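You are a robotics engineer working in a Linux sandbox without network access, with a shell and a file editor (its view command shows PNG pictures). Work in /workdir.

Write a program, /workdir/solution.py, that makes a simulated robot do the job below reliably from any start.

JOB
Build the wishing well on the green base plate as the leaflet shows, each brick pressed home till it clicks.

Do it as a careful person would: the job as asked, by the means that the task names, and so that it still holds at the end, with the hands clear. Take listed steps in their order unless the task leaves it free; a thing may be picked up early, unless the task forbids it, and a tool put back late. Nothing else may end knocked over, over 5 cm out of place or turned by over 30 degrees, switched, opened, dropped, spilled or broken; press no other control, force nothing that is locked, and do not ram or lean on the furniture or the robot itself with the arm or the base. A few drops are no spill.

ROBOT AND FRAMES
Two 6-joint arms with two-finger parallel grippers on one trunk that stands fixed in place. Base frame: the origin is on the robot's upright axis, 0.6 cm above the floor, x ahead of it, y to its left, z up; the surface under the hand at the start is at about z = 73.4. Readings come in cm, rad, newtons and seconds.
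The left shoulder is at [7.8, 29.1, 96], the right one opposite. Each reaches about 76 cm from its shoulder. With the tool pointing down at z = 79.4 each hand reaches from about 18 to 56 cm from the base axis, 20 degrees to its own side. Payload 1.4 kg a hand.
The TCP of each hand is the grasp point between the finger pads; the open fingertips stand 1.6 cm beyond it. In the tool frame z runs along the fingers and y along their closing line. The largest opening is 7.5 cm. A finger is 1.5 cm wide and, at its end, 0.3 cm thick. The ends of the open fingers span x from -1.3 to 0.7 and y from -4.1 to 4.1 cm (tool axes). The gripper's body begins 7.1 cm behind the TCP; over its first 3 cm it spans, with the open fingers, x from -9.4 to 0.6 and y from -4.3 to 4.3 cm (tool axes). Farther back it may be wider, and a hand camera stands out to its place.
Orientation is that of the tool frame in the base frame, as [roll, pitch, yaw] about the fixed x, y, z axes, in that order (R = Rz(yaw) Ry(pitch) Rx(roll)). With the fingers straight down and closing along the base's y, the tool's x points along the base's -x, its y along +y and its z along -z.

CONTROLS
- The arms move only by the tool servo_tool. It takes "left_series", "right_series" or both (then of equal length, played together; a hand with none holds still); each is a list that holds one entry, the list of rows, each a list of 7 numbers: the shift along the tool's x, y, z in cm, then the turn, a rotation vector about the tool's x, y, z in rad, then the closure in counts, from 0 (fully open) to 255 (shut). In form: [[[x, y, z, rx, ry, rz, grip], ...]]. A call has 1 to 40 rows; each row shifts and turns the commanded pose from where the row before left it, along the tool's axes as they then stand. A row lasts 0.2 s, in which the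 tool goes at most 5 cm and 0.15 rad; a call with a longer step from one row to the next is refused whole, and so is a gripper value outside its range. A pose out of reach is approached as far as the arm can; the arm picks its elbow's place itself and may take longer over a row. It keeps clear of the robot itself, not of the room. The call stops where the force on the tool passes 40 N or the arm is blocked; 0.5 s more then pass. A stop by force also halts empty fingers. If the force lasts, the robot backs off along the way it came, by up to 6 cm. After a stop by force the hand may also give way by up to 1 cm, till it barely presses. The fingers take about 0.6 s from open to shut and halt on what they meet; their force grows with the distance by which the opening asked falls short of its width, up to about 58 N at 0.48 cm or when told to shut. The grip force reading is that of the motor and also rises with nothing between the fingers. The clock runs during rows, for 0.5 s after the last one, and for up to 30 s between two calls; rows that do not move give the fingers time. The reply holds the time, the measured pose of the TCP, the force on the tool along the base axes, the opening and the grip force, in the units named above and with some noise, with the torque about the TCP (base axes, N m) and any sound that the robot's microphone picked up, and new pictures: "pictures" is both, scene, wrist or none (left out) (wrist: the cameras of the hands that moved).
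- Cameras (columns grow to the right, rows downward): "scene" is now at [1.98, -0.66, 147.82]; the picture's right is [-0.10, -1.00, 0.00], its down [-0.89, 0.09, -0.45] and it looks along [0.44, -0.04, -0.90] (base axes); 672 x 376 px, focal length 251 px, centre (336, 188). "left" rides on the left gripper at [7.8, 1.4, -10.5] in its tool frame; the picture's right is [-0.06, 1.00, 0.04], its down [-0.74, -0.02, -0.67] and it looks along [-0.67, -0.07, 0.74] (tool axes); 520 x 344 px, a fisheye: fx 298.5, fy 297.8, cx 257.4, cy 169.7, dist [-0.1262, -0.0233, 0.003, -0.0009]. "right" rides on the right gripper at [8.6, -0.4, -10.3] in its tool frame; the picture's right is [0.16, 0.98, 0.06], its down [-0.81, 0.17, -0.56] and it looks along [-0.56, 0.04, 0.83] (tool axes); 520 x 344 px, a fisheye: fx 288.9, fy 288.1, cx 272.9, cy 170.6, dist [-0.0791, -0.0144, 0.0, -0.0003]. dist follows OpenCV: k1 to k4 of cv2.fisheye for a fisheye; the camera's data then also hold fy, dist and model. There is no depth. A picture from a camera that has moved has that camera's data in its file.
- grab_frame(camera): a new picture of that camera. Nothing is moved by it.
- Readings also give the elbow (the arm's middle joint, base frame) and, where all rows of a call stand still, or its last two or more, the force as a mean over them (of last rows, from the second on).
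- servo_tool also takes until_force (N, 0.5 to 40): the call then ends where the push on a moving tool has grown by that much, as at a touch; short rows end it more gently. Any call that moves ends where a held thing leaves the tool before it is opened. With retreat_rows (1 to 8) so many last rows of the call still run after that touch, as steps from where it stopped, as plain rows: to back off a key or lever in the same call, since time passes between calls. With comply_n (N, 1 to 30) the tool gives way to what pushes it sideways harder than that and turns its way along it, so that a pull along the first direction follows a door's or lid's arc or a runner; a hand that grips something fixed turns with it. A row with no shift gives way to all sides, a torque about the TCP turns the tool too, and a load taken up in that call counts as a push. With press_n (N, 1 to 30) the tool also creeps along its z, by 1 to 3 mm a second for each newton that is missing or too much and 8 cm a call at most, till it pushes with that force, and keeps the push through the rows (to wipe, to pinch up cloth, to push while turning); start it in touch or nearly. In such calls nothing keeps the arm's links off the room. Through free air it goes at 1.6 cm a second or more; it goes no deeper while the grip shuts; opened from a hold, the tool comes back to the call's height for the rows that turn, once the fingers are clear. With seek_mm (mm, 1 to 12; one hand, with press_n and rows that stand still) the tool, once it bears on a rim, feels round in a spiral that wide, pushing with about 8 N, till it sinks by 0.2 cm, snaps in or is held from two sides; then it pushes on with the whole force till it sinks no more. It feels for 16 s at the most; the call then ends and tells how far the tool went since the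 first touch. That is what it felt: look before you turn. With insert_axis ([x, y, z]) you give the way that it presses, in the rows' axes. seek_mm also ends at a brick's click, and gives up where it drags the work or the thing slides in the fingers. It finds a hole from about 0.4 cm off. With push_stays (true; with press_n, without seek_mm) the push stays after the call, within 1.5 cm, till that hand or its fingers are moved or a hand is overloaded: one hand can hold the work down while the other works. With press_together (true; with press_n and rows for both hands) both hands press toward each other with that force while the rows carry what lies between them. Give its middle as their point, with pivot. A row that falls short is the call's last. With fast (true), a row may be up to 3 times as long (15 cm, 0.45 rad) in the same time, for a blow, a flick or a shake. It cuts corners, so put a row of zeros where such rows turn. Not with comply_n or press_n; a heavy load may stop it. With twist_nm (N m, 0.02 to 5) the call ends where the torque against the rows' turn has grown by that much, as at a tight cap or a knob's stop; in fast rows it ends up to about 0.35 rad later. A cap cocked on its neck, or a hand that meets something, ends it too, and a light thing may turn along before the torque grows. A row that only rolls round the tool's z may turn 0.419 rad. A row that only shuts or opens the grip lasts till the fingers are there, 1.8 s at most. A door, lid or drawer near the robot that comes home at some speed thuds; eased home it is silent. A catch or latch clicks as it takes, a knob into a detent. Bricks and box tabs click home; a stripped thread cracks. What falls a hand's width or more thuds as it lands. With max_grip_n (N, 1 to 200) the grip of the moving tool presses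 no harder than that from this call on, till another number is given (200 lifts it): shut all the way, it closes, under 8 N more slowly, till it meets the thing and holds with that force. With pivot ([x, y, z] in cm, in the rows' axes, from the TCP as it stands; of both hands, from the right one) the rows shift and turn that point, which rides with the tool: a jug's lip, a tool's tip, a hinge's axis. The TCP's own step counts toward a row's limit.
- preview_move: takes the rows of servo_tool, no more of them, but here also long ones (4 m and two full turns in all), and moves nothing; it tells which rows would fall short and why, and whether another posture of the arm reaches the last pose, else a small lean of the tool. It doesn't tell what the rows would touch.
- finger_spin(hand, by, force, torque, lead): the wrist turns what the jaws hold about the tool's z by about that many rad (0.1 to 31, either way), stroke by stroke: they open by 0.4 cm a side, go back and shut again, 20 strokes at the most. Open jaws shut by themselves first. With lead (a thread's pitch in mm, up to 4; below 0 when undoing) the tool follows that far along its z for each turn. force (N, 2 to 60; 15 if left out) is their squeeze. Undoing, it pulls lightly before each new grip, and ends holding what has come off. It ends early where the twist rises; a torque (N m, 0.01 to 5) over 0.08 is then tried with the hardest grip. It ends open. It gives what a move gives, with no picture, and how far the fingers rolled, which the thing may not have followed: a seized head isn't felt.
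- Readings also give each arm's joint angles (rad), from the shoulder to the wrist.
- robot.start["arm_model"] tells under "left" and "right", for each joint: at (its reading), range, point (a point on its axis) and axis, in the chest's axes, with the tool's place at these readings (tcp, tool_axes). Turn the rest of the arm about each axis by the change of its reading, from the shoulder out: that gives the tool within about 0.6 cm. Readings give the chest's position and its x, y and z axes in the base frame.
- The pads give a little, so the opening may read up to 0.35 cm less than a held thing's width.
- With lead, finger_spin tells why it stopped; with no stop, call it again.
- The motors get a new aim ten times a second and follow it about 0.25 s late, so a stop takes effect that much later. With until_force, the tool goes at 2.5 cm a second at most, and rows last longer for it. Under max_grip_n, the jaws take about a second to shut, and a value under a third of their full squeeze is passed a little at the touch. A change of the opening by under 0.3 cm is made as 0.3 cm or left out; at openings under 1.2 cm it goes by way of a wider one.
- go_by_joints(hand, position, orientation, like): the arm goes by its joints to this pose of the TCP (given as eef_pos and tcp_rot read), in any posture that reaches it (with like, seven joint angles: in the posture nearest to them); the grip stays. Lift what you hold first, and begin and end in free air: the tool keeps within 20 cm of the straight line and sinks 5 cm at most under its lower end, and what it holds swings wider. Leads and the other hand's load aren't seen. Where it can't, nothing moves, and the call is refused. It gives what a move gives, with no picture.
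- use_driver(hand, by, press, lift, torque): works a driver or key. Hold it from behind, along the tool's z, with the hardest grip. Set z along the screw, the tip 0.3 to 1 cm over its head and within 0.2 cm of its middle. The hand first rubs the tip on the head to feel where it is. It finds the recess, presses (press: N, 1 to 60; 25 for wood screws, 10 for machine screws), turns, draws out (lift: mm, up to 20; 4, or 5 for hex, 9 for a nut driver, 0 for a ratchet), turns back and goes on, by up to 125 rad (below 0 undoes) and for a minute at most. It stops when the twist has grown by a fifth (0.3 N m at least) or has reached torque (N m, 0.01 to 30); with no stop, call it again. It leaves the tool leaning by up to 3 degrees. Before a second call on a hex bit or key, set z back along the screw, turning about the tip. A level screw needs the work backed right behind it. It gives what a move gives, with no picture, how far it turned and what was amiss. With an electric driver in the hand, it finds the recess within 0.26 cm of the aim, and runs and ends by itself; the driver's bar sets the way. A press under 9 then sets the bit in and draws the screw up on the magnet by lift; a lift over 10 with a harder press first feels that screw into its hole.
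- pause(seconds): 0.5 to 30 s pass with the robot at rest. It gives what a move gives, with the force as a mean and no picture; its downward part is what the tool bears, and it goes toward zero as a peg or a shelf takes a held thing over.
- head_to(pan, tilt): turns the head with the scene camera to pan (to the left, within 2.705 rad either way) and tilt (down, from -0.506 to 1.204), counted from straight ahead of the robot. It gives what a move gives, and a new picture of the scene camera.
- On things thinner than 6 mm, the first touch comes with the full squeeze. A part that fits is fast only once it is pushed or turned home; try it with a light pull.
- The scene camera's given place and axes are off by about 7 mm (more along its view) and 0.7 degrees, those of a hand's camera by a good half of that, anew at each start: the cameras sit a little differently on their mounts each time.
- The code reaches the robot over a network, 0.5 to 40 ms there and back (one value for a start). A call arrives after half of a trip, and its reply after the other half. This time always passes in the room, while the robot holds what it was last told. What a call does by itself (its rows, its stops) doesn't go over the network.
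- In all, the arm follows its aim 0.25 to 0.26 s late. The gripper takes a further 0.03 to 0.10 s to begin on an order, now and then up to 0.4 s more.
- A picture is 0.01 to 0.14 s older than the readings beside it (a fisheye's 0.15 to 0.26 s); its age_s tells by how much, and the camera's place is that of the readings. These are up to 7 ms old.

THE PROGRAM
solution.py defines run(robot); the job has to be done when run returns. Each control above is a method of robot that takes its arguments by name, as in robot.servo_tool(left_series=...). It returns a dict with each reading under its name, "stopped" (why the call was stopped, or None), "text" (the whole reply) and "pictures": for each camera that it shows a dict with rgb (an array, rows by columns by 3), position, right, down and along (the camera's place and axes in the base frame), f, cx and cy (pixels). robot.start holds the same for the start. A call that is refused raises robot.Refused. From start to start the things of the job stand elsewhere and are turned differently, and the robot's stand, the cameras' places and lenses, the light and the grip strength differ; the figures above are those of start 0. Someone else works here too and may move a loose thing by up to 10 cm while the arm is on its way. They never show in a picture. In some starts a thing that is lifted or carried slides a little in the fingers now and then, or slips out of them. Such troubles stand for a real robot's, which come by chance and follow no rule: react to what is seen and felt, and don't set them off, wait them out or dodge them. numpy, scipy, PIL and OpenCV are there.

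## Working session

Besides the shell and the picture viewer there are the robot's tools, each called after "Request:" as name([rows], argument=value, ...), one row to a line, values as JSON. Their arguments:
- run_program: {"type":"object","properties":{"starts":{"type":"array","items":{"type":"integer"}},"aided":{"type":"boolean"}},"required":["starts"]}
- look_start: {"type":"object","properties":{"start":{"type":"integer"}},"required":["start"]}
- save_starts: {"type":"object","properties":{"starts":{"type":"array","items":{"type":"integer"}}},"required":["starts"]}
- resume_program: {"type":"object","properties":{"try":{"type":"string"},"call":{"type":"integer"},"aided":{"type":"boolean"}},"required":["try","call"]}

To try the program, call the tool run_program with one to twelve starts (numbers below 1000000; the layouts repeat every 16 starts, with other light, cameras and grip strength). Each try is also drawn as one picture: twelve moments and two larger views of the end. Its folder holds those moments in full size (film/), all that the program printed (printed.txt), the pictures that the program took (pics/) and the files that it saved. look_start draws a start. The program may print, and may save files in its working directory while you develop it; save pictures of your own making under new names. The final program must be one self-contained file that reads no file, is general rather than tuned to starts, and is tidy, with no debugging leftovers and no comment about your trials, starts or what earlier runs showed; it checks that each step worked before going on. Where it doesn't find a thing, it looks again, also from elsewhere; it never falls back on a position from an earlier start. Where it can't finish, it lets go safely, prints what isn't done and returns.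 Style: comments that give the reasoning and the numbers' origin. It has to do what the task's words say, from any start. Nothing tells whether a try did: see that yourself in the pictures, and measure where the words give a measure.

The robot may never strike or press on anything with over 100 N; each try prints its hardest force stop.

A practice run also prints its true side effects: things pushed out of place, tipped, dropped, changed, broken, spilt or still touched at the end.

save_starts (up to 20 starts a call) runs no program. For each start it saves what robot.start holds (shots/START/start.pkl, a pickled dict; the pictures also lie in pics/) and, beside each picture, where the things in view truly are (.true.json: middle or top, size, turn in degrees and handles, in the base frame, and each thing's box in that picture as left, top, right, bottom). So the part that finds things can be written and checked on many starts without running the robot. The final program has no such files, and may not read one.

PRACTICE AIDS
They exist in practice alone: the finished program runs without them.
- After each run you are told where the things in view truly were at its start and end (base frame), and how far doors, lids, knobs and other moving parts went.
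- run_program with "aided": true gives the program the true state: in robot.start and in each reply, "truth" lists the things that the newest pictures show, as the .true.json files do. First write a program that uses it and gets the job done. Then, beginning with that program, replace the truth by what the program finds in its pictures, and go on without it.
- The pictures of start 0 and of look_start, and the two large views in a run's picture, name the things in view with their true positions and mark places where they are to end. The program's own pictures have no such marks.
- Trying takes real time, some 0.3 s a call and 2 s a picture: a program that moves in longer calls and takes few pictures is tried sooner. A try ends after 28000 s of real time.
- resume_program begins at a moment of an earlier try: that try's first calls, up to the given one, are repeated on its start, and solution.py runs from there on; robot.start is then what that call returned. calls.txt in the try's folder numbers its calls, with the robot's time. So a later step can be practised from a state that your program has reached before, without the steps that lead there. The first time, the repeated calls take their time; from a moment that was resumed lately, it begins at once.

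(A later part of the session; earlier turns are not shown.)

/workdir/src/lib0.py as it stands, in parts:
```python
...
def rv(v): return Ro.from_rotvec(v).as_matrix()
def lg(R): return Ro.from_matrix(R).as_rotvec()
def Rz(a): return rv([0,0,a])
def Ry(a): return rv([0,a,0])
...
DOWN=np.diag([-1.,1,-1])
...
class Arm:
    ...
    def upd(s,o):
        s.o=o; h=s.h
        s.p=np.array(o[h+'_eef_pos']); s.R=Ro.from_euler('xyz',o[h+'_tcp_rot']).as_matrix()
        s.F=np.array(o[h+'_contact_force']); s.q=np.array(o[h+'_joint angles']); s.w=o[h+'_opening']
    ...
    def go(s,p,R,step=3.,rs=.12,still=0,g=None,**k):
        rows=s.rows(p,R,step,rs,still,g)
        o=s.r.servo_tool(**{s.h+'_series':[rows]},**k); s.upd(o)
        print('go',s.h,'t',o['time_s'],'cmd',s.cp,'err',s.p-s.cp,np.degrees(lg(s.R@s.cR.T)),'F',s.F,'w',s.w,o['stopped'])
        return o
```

View /workdir/tmp/m.png

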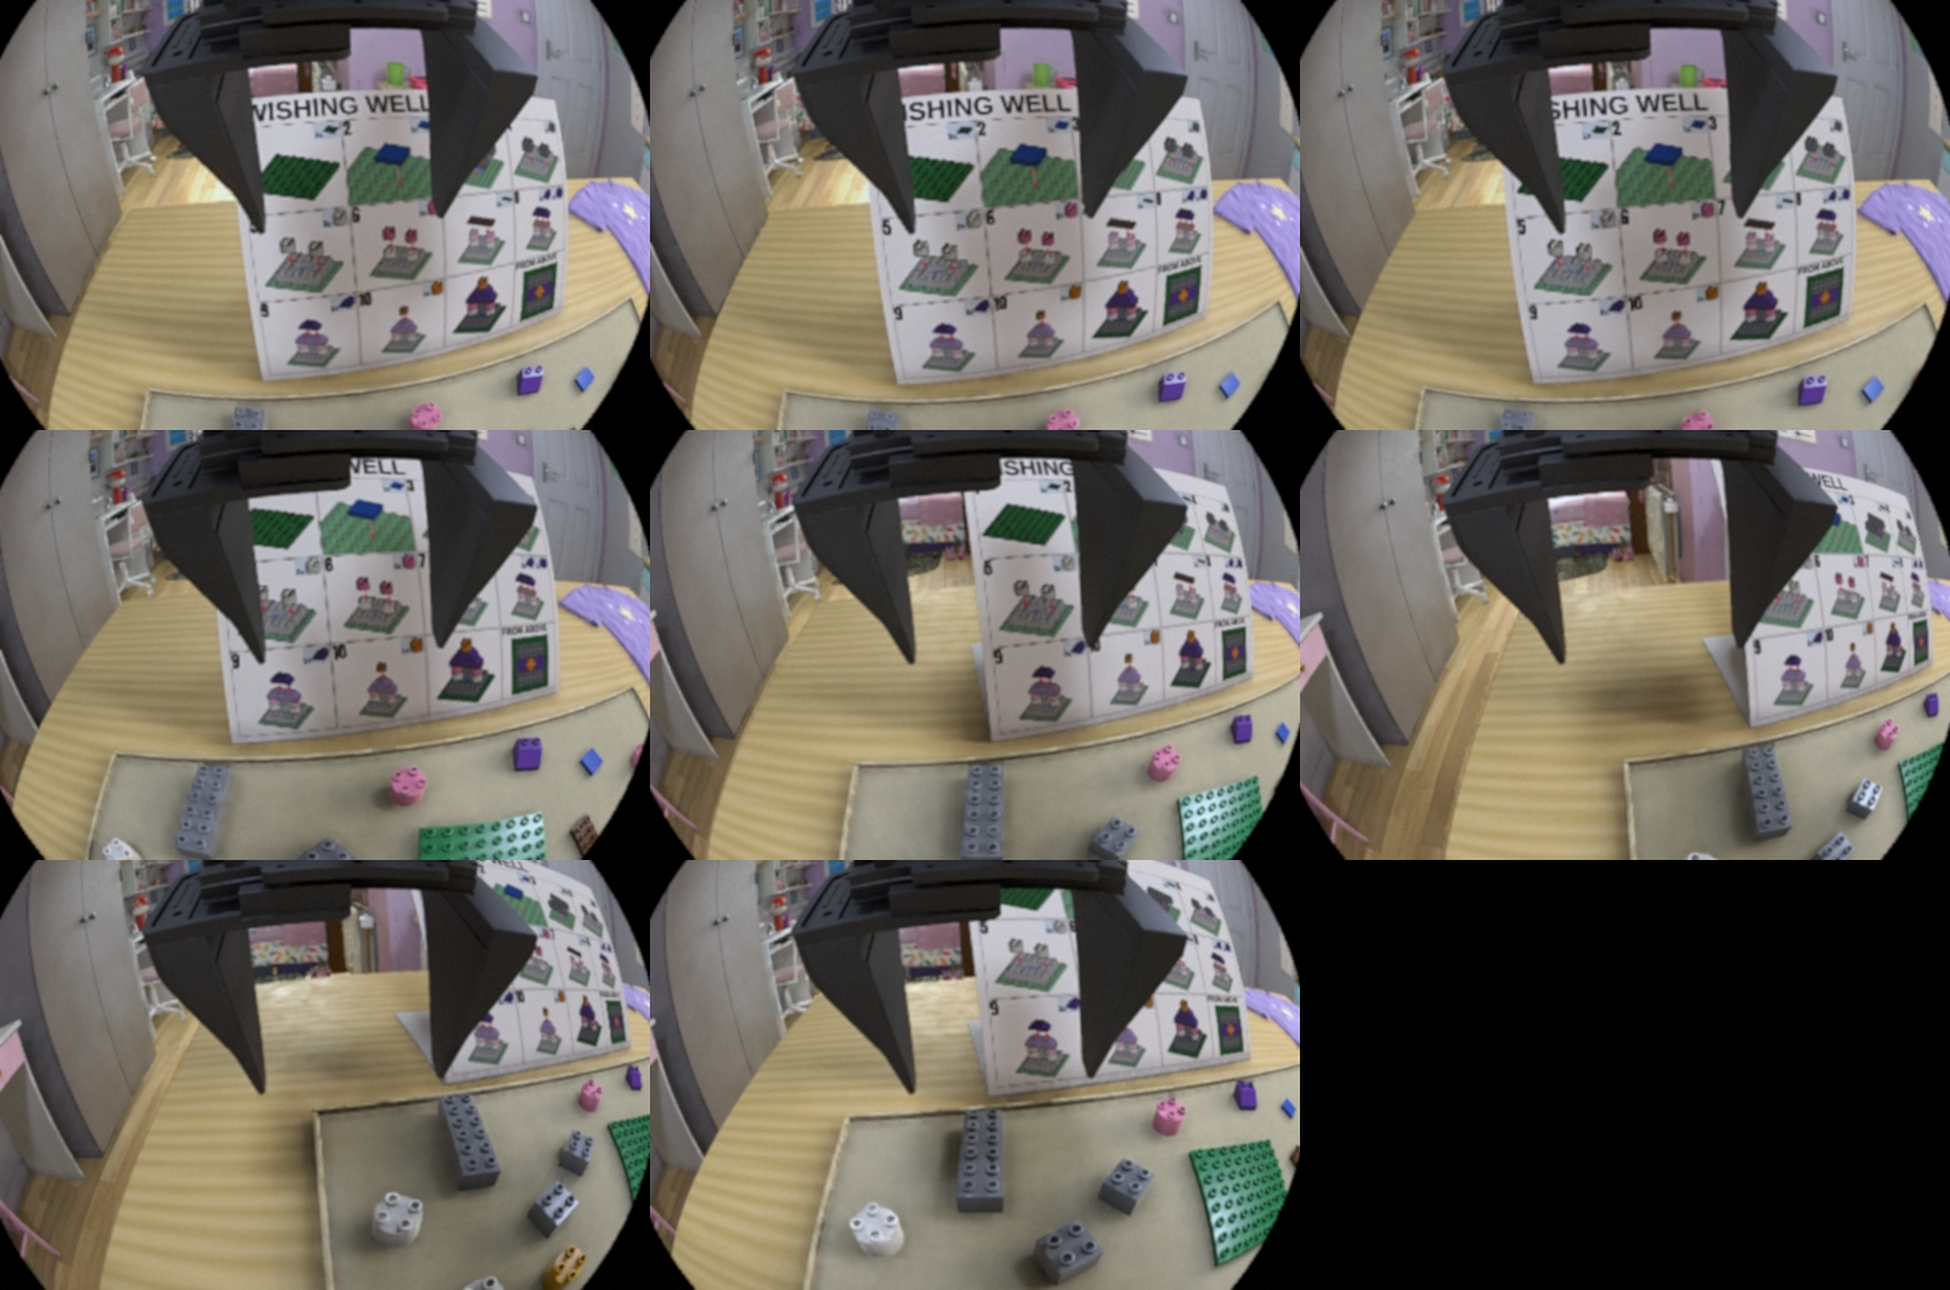

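```bash
cd /workdir; pip list 2>/dev/null | head -30; which gcc; free -g; cat > tmp/a.py <<'E'
import pickle,numpy as np
exec(open('src/lib0.py').read())
np.set_printoptions(precision=4)
def fk(m,q):
    R=np.eye(3);t=np.zeros(3);P=[];A=[]
    for a,p,q0,qi in zip(m['axis'],m['point'],m['at'],q):
        a=np.array(a,float);p=np.array(p);P.append(R@p+t);A.append(R@a)
        r=rv(a*(qi-q0)); t=t+R@(p-r@p); R=R@r
    return R@m['tcp']+t,R@np.array(m['tool_axes']).T,np.array(P),np.array(A)
for s in (0,8):
  d=pickle.load(open(f'shots/{s}/start.pkl','rb'))
  for h in ('left','right'):
    m=d['arm_model'][h]
    t,R,P,A=fk(m,[0,0,0,np.pi/2,np.pi/2,np.pi/2,0]); print(h,t,R.ravel()); print(np.c_[P,A])
E
python3 tmp/a.py
```

```text
               total        used        free      shared  buff/cache   available
Mem:               3           0           3           0           0           3
Swap:              0           0           0
left [28.0958 29.9985  8.3711] [-1.     -0.0001 -0.     -0.0001  1.     -0.      0.     -0.     -1.    ]
[[ 6.     30.     -4.09    0.      0.     -1.    ]
 [ 7.999  29.9928  0.     -0.0001  0.9999  0.    ]
 [ 7.999  29.9928  0.      0.      0.      0.    ]
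 [ 7.9977 29.9995 26.4009 -0.0001  0.9999 -0.    ]
 [32.5004 29.9995 32.4066 -0.0001  0.9999  0.    ]
 [36.4491 30.0076 25.0021  0.9999  0.0001  0.    ]
 [32.5005 30.0031 21.4764  0.      0.      1.    ]]
right [ 28.1024 -30.0037   8.3648] [-1.      0.0001 -0.      0.0001  1.     -0.0001  0.      0.     -1.    ]
[[  6.     -30.      -4.09     0.       0.       1.    ]
 [  8.0026 -29.9942   0.       0.0001   1.       0.    ]
 [  8.0026 -29.9942   0.       0.       0.       0.    ]
 [  8.0028 -29.9934  26.3984   0.0001   1.       0.    ]
 [ 32.5008 -30.0033  32.403    0.0001   1.      -0.    ]
 [ 36.4494 -30.0017  25.0031  -1.       0.0001   0.    ]
 [ 32.5013 -29.9987  21.4726  -0.      -0.0001  -1.    ]]
left [28.0974 29.9995  8.372 ] [-1.0001  0.     -0.     -0.      1.     -0.0001  0.     -0.0001 -1.    ]
[[ 6.     30.     -4.09    0.      0.     -1.    ]
 [ 7.9965 29.994  -0.      0.      1.      0.    ]
 [ 7.9965 29.994  -0.      0.      0.      0.    ]
 [ 7.9972 29.994  26.402   0.      1.     -0.    ]
 [32.4959 29.9916 32.4065  0.      1.     -0.    ]
 [36.447  30.0029 24.9977  1.     -0.      0.    ]
 [32.4952 30.0019 21.474   0.      0.0001  1.    ]]
right [ 28.0973 -30.0016   8.3691] [-1.      0.0001 -0.      0.0001  1.     -0.     -0.     -0.     -1.    ]
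[[  6.     -30.      -4.09     0.       0.       1.    ]
 [  7.9985 -29.9987   0.       0.0001   1.       0.    ]
 [  7.9985 -29.9987   0.       0.       0.       0.    ]
 [  8.0026 -29.9913  26.4009   0.0001   1.       0.    ]
 [ 32.5029 -29.9953  32.4048   0.0001   1.       0.    ]
 [ 36.4498 -29.998   25.0008  -1.       0.       0.0001]
 [ 32.5051 -30.0034  21.4741  -0.      -0.      -1.    ]]which: no gcc in (/usr/local/sbin:/usr/local/bin:/usr/sbin:/usr/bin:/sbin:/bin)
```

```bash
cd /workdir; cat >> src/lib0.py <<'E'
def ik(h,p,R):
    sg=1 if h=='left' else -1
    W=p-R@[4.4,0,16.63]-[6,30*sg,96]
    az=np.arctan2(W[1],W[0]); M=Rz(-az)@R@DOWN
    b=-np.arcsin(M[1,2]); a=np.arctan2(M[0,2],M[2,2]); c=np.arctan2(M[1,0],M[1,1])
    r=np.hypot(W[0],W[1])-2+7.4*np.sin(a); z=W[2]+7.4*np.cos(a)
    d=np.hypot(r,z); L1,L2=26.4,25.224
    e=np.arccos(np.clip((d*d-L1*L1-L2*L2)/(2*L1*L2),-1,1))
    q2=np.arctan2(r,z)-np.arctan2(L2*np.sin(e),L1+L2*np.cos(e))
    q3=e+0.2402
    return np.array([-sg*az,q2,0,q3,a-q2-q3+np.pi,np.pi/2+sg*b,sg*c]),d
E
cat src/lib0.py > solution.py; cat >> solution.py <<'E'
def run(robot):
    bl=np.array([56.7,27.9,75]);br=np.array([62.25,-13.7,75]);tl=np.array([73,29.9,100.6])
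    ex=(br-bl);ey=(tl-bl); n=np.cross(ex,ey); n/=np.linalg.norm(n); print(n)
    for h,L in (('left',[(.25,.62),(.25,.35),(.25,.08)]),('right',[(.62,.62),(.87,.62),(.87,.35),(.62,.35),(.62,.08),(.87,.08)])):
        A=Arm(robot,h); print(ik(h,A.p,A.R),A.q)
        p0,R0=A.p,A.R
        pic=robot.start['pictures'][h]; cp=A.R.T@(pic['position']-A.p)
        R=Rz(0.13)@Ry(-0.95)@DOWN
        A.go(p0+[10,0,0],R)
        for (u,v) in L:
            c=bl+ex*u+ey*v+n*16
            print(ik(h,c-R@cp,R))
            o=A.go(c-R@cp,R,still=2,pictures='wrist')
        A.go(p0+[10,0,0],R)
E
```

```text
(no output)
```

Request:
run_program(starts=[8], aided=true)

```text
start 8: the program ran to its end; ended at 29 s after 13 calls; force stops 0; side effects: none; picture: runs/003_start8/film.png
truly, at the start (base frame, cm): green base plate middle [38.7, 4.9, 75.7], turned 83.0 degrees; blue two-by-two building tile middle [48.3, -12.7, 75.5], turned -159.0 degrees; grey two-by-six brick middle [38.9, -29.7, 76.4], turned -20.0 degrees; grey two-by-six brick middle [47.2, 28.8, 76.4], turned 178.0 degrees; grey two-by-two brick middle [37.8, 23.5, 76.4], turned -67.0 degrees; grey two-by-two brick middle [42.8, 18.2, 76.4], turned 44.0 degrees; white round brick middle [32.0, 31.4, 76.4], turned 15.0 degrees; white round brick middle [39.8, 35.7, 76.4], turned -30.0 degrees; pink round brick middle [44.2, -23.8, 76.4], turned 162.0 degrees; pink round brick middle [50.1, 11.2, 76.4], turned 108.0 degrees; brown two-by-six building plate middle [36.2, -8.6, 75.7], turned -163.0 degrees; purple two-by-two brick middle [24.2, 36.0, 75.9], turned 138.0 degrees; purple two-by-two sloped brick middle [26.3, -19.8, 75.9], turned -16.0 degrees; purple two-by-two sloped brick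 middle [27.1, 0.3, 75.9], turned 156.0 degrees; purple two-by-two sloped brick middle [23.4, 28.6, 75.9], turned -32.0 degrees; purple two-by-two sloped brick middle [51.8, -2.7, 76.4], turned 168.0 degrees
truly, at the end (base frame, cm): green base plate middle [38.7, 4.9, 75.7], turned 83.0 degrees; blue two-by-two building tile middle [48.3, -12.7, 75.5], turned -159.0 degrees; grey two-by-six brick middle [38.9, -29.7, 76.4], turned -20.0 degrees; grey two-by-six brick middle [47.2, 28.8, 76.4], turned 178.0 degrees; grey two-by-two brick middle [37.8, 23.5, 76.4], turned -67.0 degrees; grey two-by-two brick middle [42.8, 18.2, 76.4], turned 44.0 degrees; white round brick middle [32.0, 31.4, 76.4], turned 15.0 degrees; pink round brick middle [44.2, -23.8, 76.4], turned 162.0 degrees; pink round brick middle [50.1, 11.2, 76.4], turned 108.0 degrees; brown two-by-six building plate middle [36.2, -8.6, 75.7], turned -163.0 degrees; purple two-by-two brick middle [24.2, 36.0, 75.9], turned 138.0 degrees; purple two-by-two sloped brick middle [26.3, -19.8, 75.9], turned -16.0 degrees; purple two-by-two sloped brick middle [27.1, 0.3, 75.9], turned 156.0 degrees; purple two-by-two sloped brick middle [23.4, 28.6, 75.9], turned -32.0 degrees; purple two-by-two sloped brick middle [51.8, -2.7, 76.4], turned 168.0 degrees; yellow round brick middle [31.8, 24.2, 76.4], turned -144.0 degrees
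([0.19, 0.12, 0.  , 1.55, 1.5 , 1.56, 0.19]), np.float64(40.96995256730856)) [0.19 0.12 0.   1.55 1.5  1.56 0.19]
go left t 2.4 cmd [ 40.6   24.31 101.92] err [ 0.03 -0.04  0.13] [-0.43  0.29  0.18] F [ 3.3 -1.6  1.6] w 7.49 None
(array([0.26, 0.93, 0.  , 0.63, 0.66, 1.89, 0.24]), np.float64(50.62261109957892))
go left t 5.3 cmd [ 68.59  17.61 100.05] err [ 0.05  0.27 -0.11] [0.1  0.13 0.37] F [-2.9  0.5 -0.1] w 7.49 None
(array([0.29, 0.7 , 0.  , 1.32, 0.21, 1.91, 0.26]), np.float64(44.22799616158338))
go left t 6.8 cmd [64.19 17.07 93.13] err [ 0.3   0.09 -0.19] [ 0.04  0.12 -0.35] F [2.7 0.3 0.1] w 7.49 None
(array([ 0.33,  0.65,  0.  ,  1.7 , -0.1 ,  1.94,  0.28]), np.float64(38.506407194839866))
go left t 8.3 cmd [59.79 16.53 86.22] err [ 0.08  0.24 -0.15] [ 0.2   0.49 -0.19] F [ 2.1 -1.  -1.1] w 7.49 None
go left t 10.7 cmd [ 40.6   24.31 101.92] err [ 0.19 -0.28 -0.24] [-0.03 -0.18 -0.04] F [ 1.2 -0.7  0.4] w 7.49 None
(array([-0.4 ,  0.1 ,  0.  ,  1.78,  1.25,  1.58, -0.4 ]), np.float64(37.039698629317186)) [-0.4   0.1   0.    1.78  1.25  1.58 -0.4 ]
go right t 13.0 cmd [ 39.13 -41.88  96.46] err [-0.08 -0.15  0.03] [-0.19  0.5  -0.02] F [0.5 0.2 0.5] w 7.49 None
(array([0.56, 1.19, 0.  , 0.24, 0.81, 1.92, 0.26]), np.float64(59.206634223465066))
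go right t 17.0 cmd [ 70.07   4.66 100.31] err [-4.9  -7.08  1.02] [ 1.08 -1.66  0.43] F [-0.8  1.7  0.4] w 7.49 None
(array([0.4 , 1.17, 0.  , 0.24, 0.8 , 1.79, 0.16]), np.float64(55.739330063257604))
go right t 18.7 cmd [ 71.46  -5.74 100.31] err [-4.89 -7.04 -1.16] [ 0.06  0.53 -0.37] F [2.6 1.3 0.6] w 7.49 None
(array([0.42, 0.97, 0.  , 0.84, 0.41, 1.8 , 0.17]), np.float64(49.34414490982737))
go right t 20.2 cmd [67.06 -6.28 93.4 ] err [-4.94 -7.22 -1.25] [-0.03  0.63  0.11] F [ 2.8  0.7 -0.5] w 7.49 None
(array([0.59, 1.28, 0.  , 0.24, 0.72, 1.94, 0.28]), np.float64(53.19602681106466))
go right t 22.0 cmd [65.67  4.12 93.4 ] err [-5.05 -7.38 -0.72] [ 0.23 -0.03  0.34] F [-1.6 -1.3 -0.9] w 7.49 None
(array([0.63, 1.02, 0.  , 1.01, 0.22, 1.97, 0.31]), np.float64(47.825932530068485))
go right t 23.5 cmd [61.27  3.58 86.49] err [-4.77 -7.23 -1.22] [-0.14  0.62  0.19] F [ 1.7  0.9 -0.5] w 7.49 None
(array([0.44, 0.83, 0.  , 1.37, 0.01, 1.82, 0.19]), np.float64(43.553261491140766))
go right t 25.2 cmd [62.66 -6.82 86.49] err [-4.9  -7.21 -1.13] [ 0.05  0.53 -0.2 ] F [3.5 0.5 0.1] w 7.49 None
go right t 28.8 cmd [ 39.13 -41.88  96.46] err [-5.   -7.22 -0.88] [ 0.09  0.24 -0.2 ] F [-1.4  3.3 -1.8] w 7.49 None
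```

```bash
cd /workdir; ls runs/003_start8/pics/*.png | tr '\n' ' '; python3 -c "
from PIL import Image
import glob
fs=sorted(f for f in glob.glob('runs/003_start8/pics/*.png') if '000_' not in f)
W=Image.new('RGB',(400*3,300*3))
for k,f in enumerate(fs): W.paste(Image.open(f).rotate(180).crop((60,44,460,344)),(400*(k%3),300*(k//3)))
W.resize((1920,1440),Image.LANCZOS).save('tmp/m.png')"
```

```text
runs/003_start8/pics/000_left.png runs/003_start8/pics/000_right.png runs/003_start8/pics/000_scene.png runs/003_start8/pics/002_left.png runs/003_start8/pics/004_left.png runs/003_start8/pics/005_left.png runs/003_start8/pics/009_right.png runs/003_start8/pics/011_right.png runs/003_start8/pics/012_right.png runs/003_start8/pics/013_right.png runs/003_start8/pics/014_right.png runs/003_start8/pics/016_right.png 
```

View /workdir/tmp/m.png

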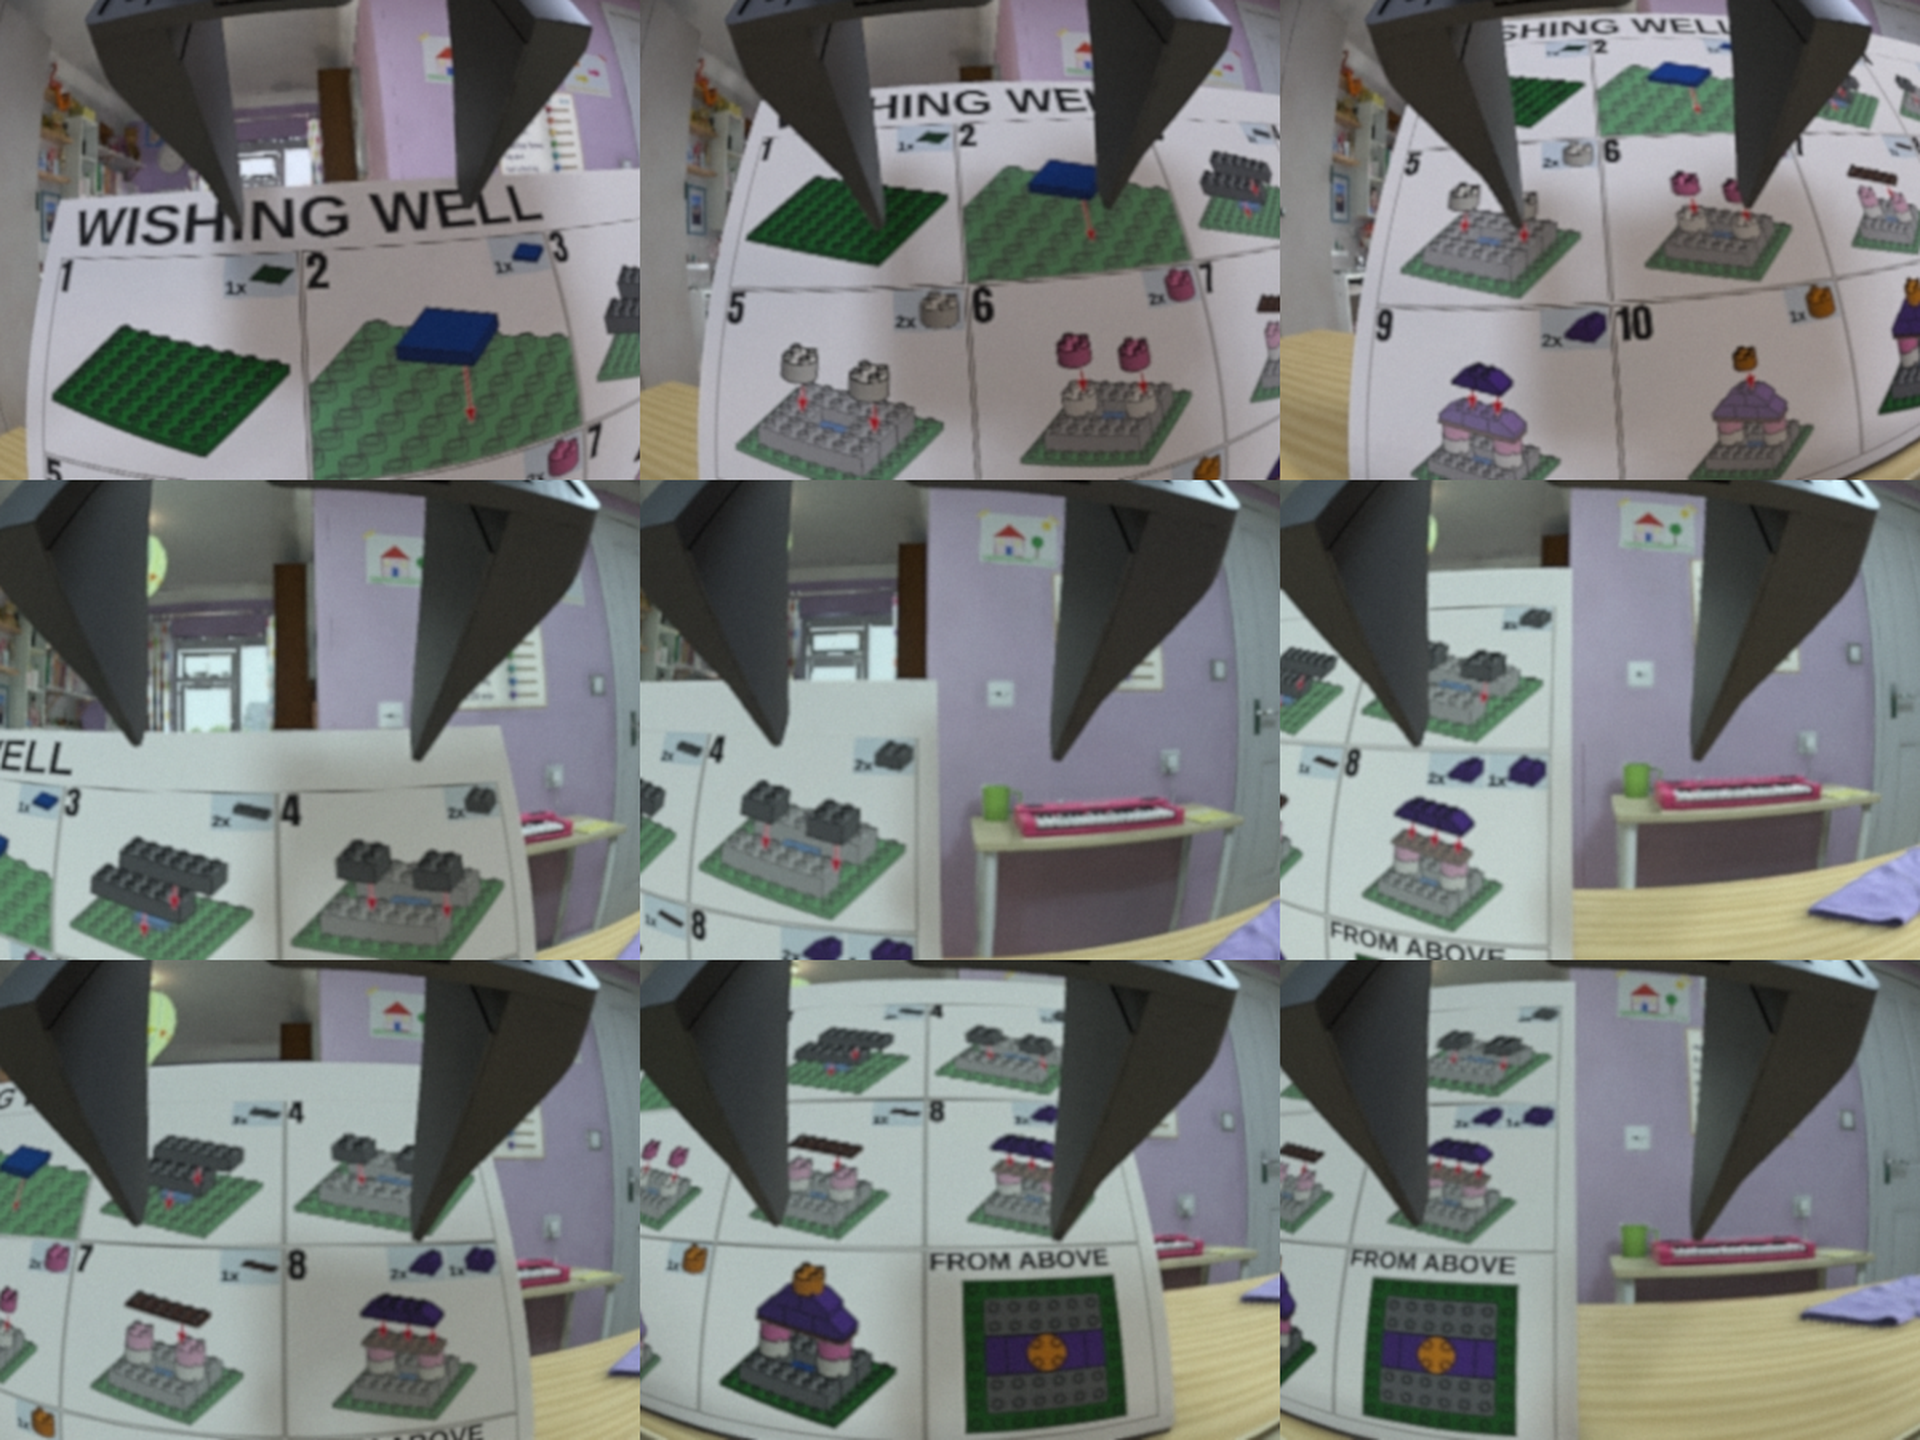

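```bash
cd /workdir; cat > src/rec.py <<'E'

# ---- development recorder (not part of the final program) ----
import pickle as _pk, time as _tm
class _Rec:
    def __init__(s, robot):
        s._r=robot; s.start=robot.start; s.Refused=robot.Refused; s.n=0
        s.f=open('log.pkl','wb'); s.put('start',{},robot.start)
    def put(s,name,k,o):
        o=dict(o); o['pictures']={c:{**p,'rgb':cv2.imencode('.png',np.asarray(p['rgb']))[1]} for c,p in (o.get('pictures') or {}).items()}
        _pk.dump((s.n,name,k,o),s.f); s.f.flush()
    def __getattr__(s,name):
        fn=getattr(s._r,name)
        def call(**k):
            o=fn(**k); s.n+=1; s.put(name,k,o); return o
        return call
_run=run
def run(robot):
    _run(_Rec(robot))
E
cat src/lib0.py > solution.py; cat >> solution.py <<'E'
def extra(o):
    return [l for l in o['text'].split('\n') if not l.startswith(('left_','right_','chest','head','time_s','left joints','right joints'))]
def th(o,name,near):
    c=[t for t in o['truth'] if t['name']==name]
    return min(c,key=lambda t:np.linalg.norm(np.array(t['centre'])-near))
def run(robot):
    A=Arm(robot,'right')
    R=Rz(np.radians(83))@DOWN
    for z in (95,88,82):
        A.go([38.7,4.9,z],R,still=2,pictures='wrist')
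    for ax in range(3):
        for d in (1,1,1,1,-1,-1,-1,-1,-1,-1,1,1):
            A.go(A.cp+np.eye(3)[ax]*d*0.1,R)
    print('dither')
    for k in range(4):
        p=A.cp+np.random.RandomState(k).randn(3)*.5
        A.go(p,R)
        rows=[]
        for i in range(12):
            a=0.6*(1-i/12); ph=i*np.pi/2
            rows+=A.rows(p+a*np.array([np.cos(ph),np.sin(ph),np.sin(ph+1)]),rv(a*0.03*np.array([np.cos(ph),np.sin(ph),np.sin(ph+1)]))@R)
        rows+=A.rows(p,R)
        o=robot.servo_tool(right_series=[rows]); A.upd(o); print('  after dither',A.p-A.cp,np.degrees(lg(A.R@A.cR.T)))
    A.go([38.7,4.9,88],Rz(np.radians(-7))@DOWN,still=2,pictures='wrist')
    R=Rz(np.radians(-20))@DOWN
    A.go([38.9,-29.7,86],R,still=2,pictures='wrist')
    A.go([38.9,-29.7,81],R,still=2,pictures='wrist',g=80)
    o=A.go([38.9,-29.7,77.3],R,step=1,still=2,pictures='wrist')
    o=A.go(A.cp,R,g=255,still=3,pictures='wrist'); print(extra(o),o['right_grasp_force'],th(o,'grey two-by-six brick',A.p))
    o=A.go([38.9,-29.7,83],R,still=2,pictures='wrist'); print(extra(o),th(o,'grey two-by-six brick',A.p))
    R=Rz(np.radians(83))@DOWN
    goal=np.array([38.7,4.9,76.4+.64])+Rz(np.radians(83))@[0,3.2,0]
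    o=A.go(goal+[0,0,5],R,still=2,pictures='wrist')
    for i in range(4):
        t=th(o,'grey two-by-six brick',A.p); print(t,goal)
        o=A.go(A.cp+goal+[0,0,1.2]-t['centre'],Rz(np.radians(83-t['yaw']))@A.cR,still=2,pictures='wrist')
    print(th(o,'grey two-by-six brick',A.p))
    for k in (dict(press_n=5),dict(press_n=10),dict(press_n=20),dict(press_n=30),dict(press_n=30,seek_mm=3)):
        o=A.go(A.cp,A.cR,still=10,pictures='wrist',**k); print(k,extra(o),th(o,'grey two-by-six brick',A.p),th(o,'green base plate',A.p))
    o=A.go(A.cp,A.cR,g=100,still=2,pictures='wrist'); print(extra(o))
    o=A.go(A.cp+[0,0,6],A.cR,still=2,pictures='wrist'); print(extra(o),th(o,'grey two-by-six brick',A.p))
E
cat src/rec.py >> solution.py
```

```text
(no output)
```

Request:
run_program(starts=[8], aided=true)

```text
start 8: the program ran to its end; ended at 96 s after 65 calls; force stops 0; side effects: none; picture: runs/004_start8/film.png
truly, at the start (base frame, cm): green base plate middle [38.7, 4.9, 75.7], turned 83.0 degrees; blue two-by-two building tile middle [48.3, -12.7, 75.5], turned -159.0 degrees; grey two-by-six brick middle [38.9, -29.7, 76.4], turned -20.0 degrees; grey two-by-six brick middle [47.2, 28.8, 76.4], turned 178.0 degrees; grey two-by-two brick middle [37.8, 23.5, 76.4], turned -67.0 degrees; grey two-by-two brick middle [42.8, 18.2, 76.4], turned 44.0 degrees; white round brick middle [32.0, 31.4, 76.4], turned 15.0 degrees; white round brick middle [39.8, 35.7, 76.4], turned -30.0 degrees; pink round brick middle [44.2, -23.8, 76.4], turned 162.0 degrees; pink round brick middle [50.1, 11.2, 76.4], turned 108.0 degrees; brown two-by-six building plate middle [36.2, -8.6, 75.7], turned -163.0 degrees; purple two-by-two brick middle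 [24.2, 36.0, 75.9], turned 138.0 degrees; purple two-by-two sloped brick middle [26.3, -19.8, 75.9], turned -16.0 degrees; purple two-by-two sloped brick middle [27.1, 0.3, 75.9], turned 156.0 degrees; purple two-by-two sloped brick middle [23.4, 28.6, 75.9], turned -32.0 degrees; purple two-by-two sloped brick middle [51.8, -2.7, 76.4], turned 168.0 degrees
truly, at the end (base frame, cm): green base plate middle [38.7, 4.9, 75.7], turned 83.0 degrees; blue two-by-two building tile middle [48.3, -12.7, 75.5], turned -159.0 degrees; grey two-by-six brick middle [38.9, -29.7, 76.4], turned -20.0 degrees; grey two-by-six brick middle [47.2, 28.8, 76.4], turned 178.0 degrees; grey two-by-two brick middle [37.8, 23.5, 76.4], turned -67.0 degrees; grey two-by-two brick middle [42.8, 18.2, 76.4], turned 44.0 degrees; white round brick middle [32.0, 31.4, 76.4], turned 15.0 degrees; white round brick middle [39.8, 35.7, 76.4], turned -30.0 degrees; pink round brick middle [44.2, -23.8, 76.4], turned 162.0 degrees; pink round brick middle [50.1, 11.2, 76.4], turned 108.0 degrees; brown two-by-six building plate middle [36.2, -8.6, 75.7], turned -163.0 degrees; purple two-by-two brick middle [24.2, 36.0, 75.9], turned 138.0 degrees; purple two-by-two sloped brick middle [26.3, -19.8, 75.9], turned -16.0 degrees; purple two-by-two sloped brick middle [27.1, 0.3, 75.9], turned 156.0 degrees; purple two-by-two sloped brick middle [23.4, 28.6, 75.9], turned -32.0 degrees; purple two-by-two sloped brick middle [51.8, -2.7, 76.4], turned 168.0 degrees
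ht hand out of reach, approached as far as the arm can: row 4 (row 4: the arm would meet the robot's body; short by 0.0 cm and 0.0 rad)"] {'name': 'grey two-by-six brick', 'centre': [47.2, 28.8, 76.4], 'size': [9.6, 3.2, 2.3], 'yaw': 178.0, 'tilt': 0, 'foot_top_z': [75.2, 77.5]} {'name': 'green base plate', 'centre': [38.7, 4.9, 75.7], 'size': [12.8, 12.8, 1.1], 'yaw': 83.0, 'tilt': 0, 'foot_top_z': [75.2, 76.3]}
go right t 79.5 cmd [ 5.42 28.25 89.4 ] err [ 14.1  -12.41  -7.57] [ 0.72 -0.5  -0.08] F [0.2 3.5 0.6] w 0.0 None
{'press_n': 20} ["right hand out of reach, approached as far as the arm can: row 1 (row 1: the arm would meet the robot's body; short by 0.0 cm and 0.0 rad)"] {'name': 'grey two-by-six brick', 'centre': [47.2, 28.8, 76.4], 'size': [9.6, 3.2, 2.3], 'yaw': 178.0, 'tilt': 0, 'foot_top_z': [75.2, 77.5]} {'name': 'green base plate', 'centre': [38.7, 4.9, 75.7], 'size': [12.8, 12.8, 1.1], 'yaw': 83.0, 'tilt': 0, 'foot_top_z': [75.2, 76.3]}
go right t 80.2 cmd [ 5.42 28.25 89.4 ] err [ 14.1  -12.41  -7.57] [ 0.72 -0.5  -0.08] F [0.2 2.9 0.7] w 0.0 None
{'press_n': 30} ["right hand out of reach, approached as far as the arm can: row 1 (row 1: the arm would meet the robot's body; short by 0.0 cm and 0.0 rad)"] {'name': 'grey two-by-six brick', 'centre': [47.2, 28.8, 76.4], 'size': [9.6, 3.2, 2.3], 'yaw': 178.0, 'tilt': 0, 'foot_top_z': [75.2, 77.5]} {'name': 'green base plate', 'centre': [38.7, 4.9, 75.7], 'size': [12.8, 12.8, 1.1], 'yaw': 83.0, 'tilt': 0, 'foot_top_z': [75.2, 76.3]}
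go right t 92.7 cmd [ 5.42 28.25 89.4 ] err [ 14.1  -12.41  -7.57] [ 0.72 -0.5  -0.08] F [1.1 2.5 0.7] w 0.0 None
{'press_n': 30, 'seek_mm': 3} ["right hand out of reach, approached as far as the arm can: row 1, 2, 3, 4, 5, 6, 7, 8, 9, 10, 11 (row 1: the arm would meet the robot's body; short by 0.0 cm and 0.0 rad)"] {'name': 'grey two-by-six brick', 'centre': [47.2, 28.8, 76.4], 'size': [9.6, 3.2, 2.3], 'yaw': 178.0, 'tilt': 0, 'foot_top_z': [75.2, 77.5]} {'name': 'green base plate', 'centre': [38.7, 4.9, 75.7], 'size': [12.8, 12.8, 1.1], 'yaw': 83.0, 'tilt': 0, 'foot_top_z': [75.2, 76.3]}
go right t 94.3 cmd [ 5.42 28.25 89.4 ] err [ 16.19 -12.33  -7.44] [ 1.92 -2.94 -1.83] F [4.4 1.8 1.4] w 4.55 None
[]
go right t 95.6 cmd [ 5.42 28.25 95.4 ] err [ 14.18 -12.51  -8.08] [ 1.11 -1.13  0.26] F [-0.9  0.8  0.5] w 4.58 None
[] {'name': 'grey two-by-six brick', 'centre': [47.2, 28.8, 76.4], 'size': [9.6, 3.2, 2.3], 'yaw': 178.0, 'tilt': 0, 'foot_top_z': [75.2, 77.5]}
```

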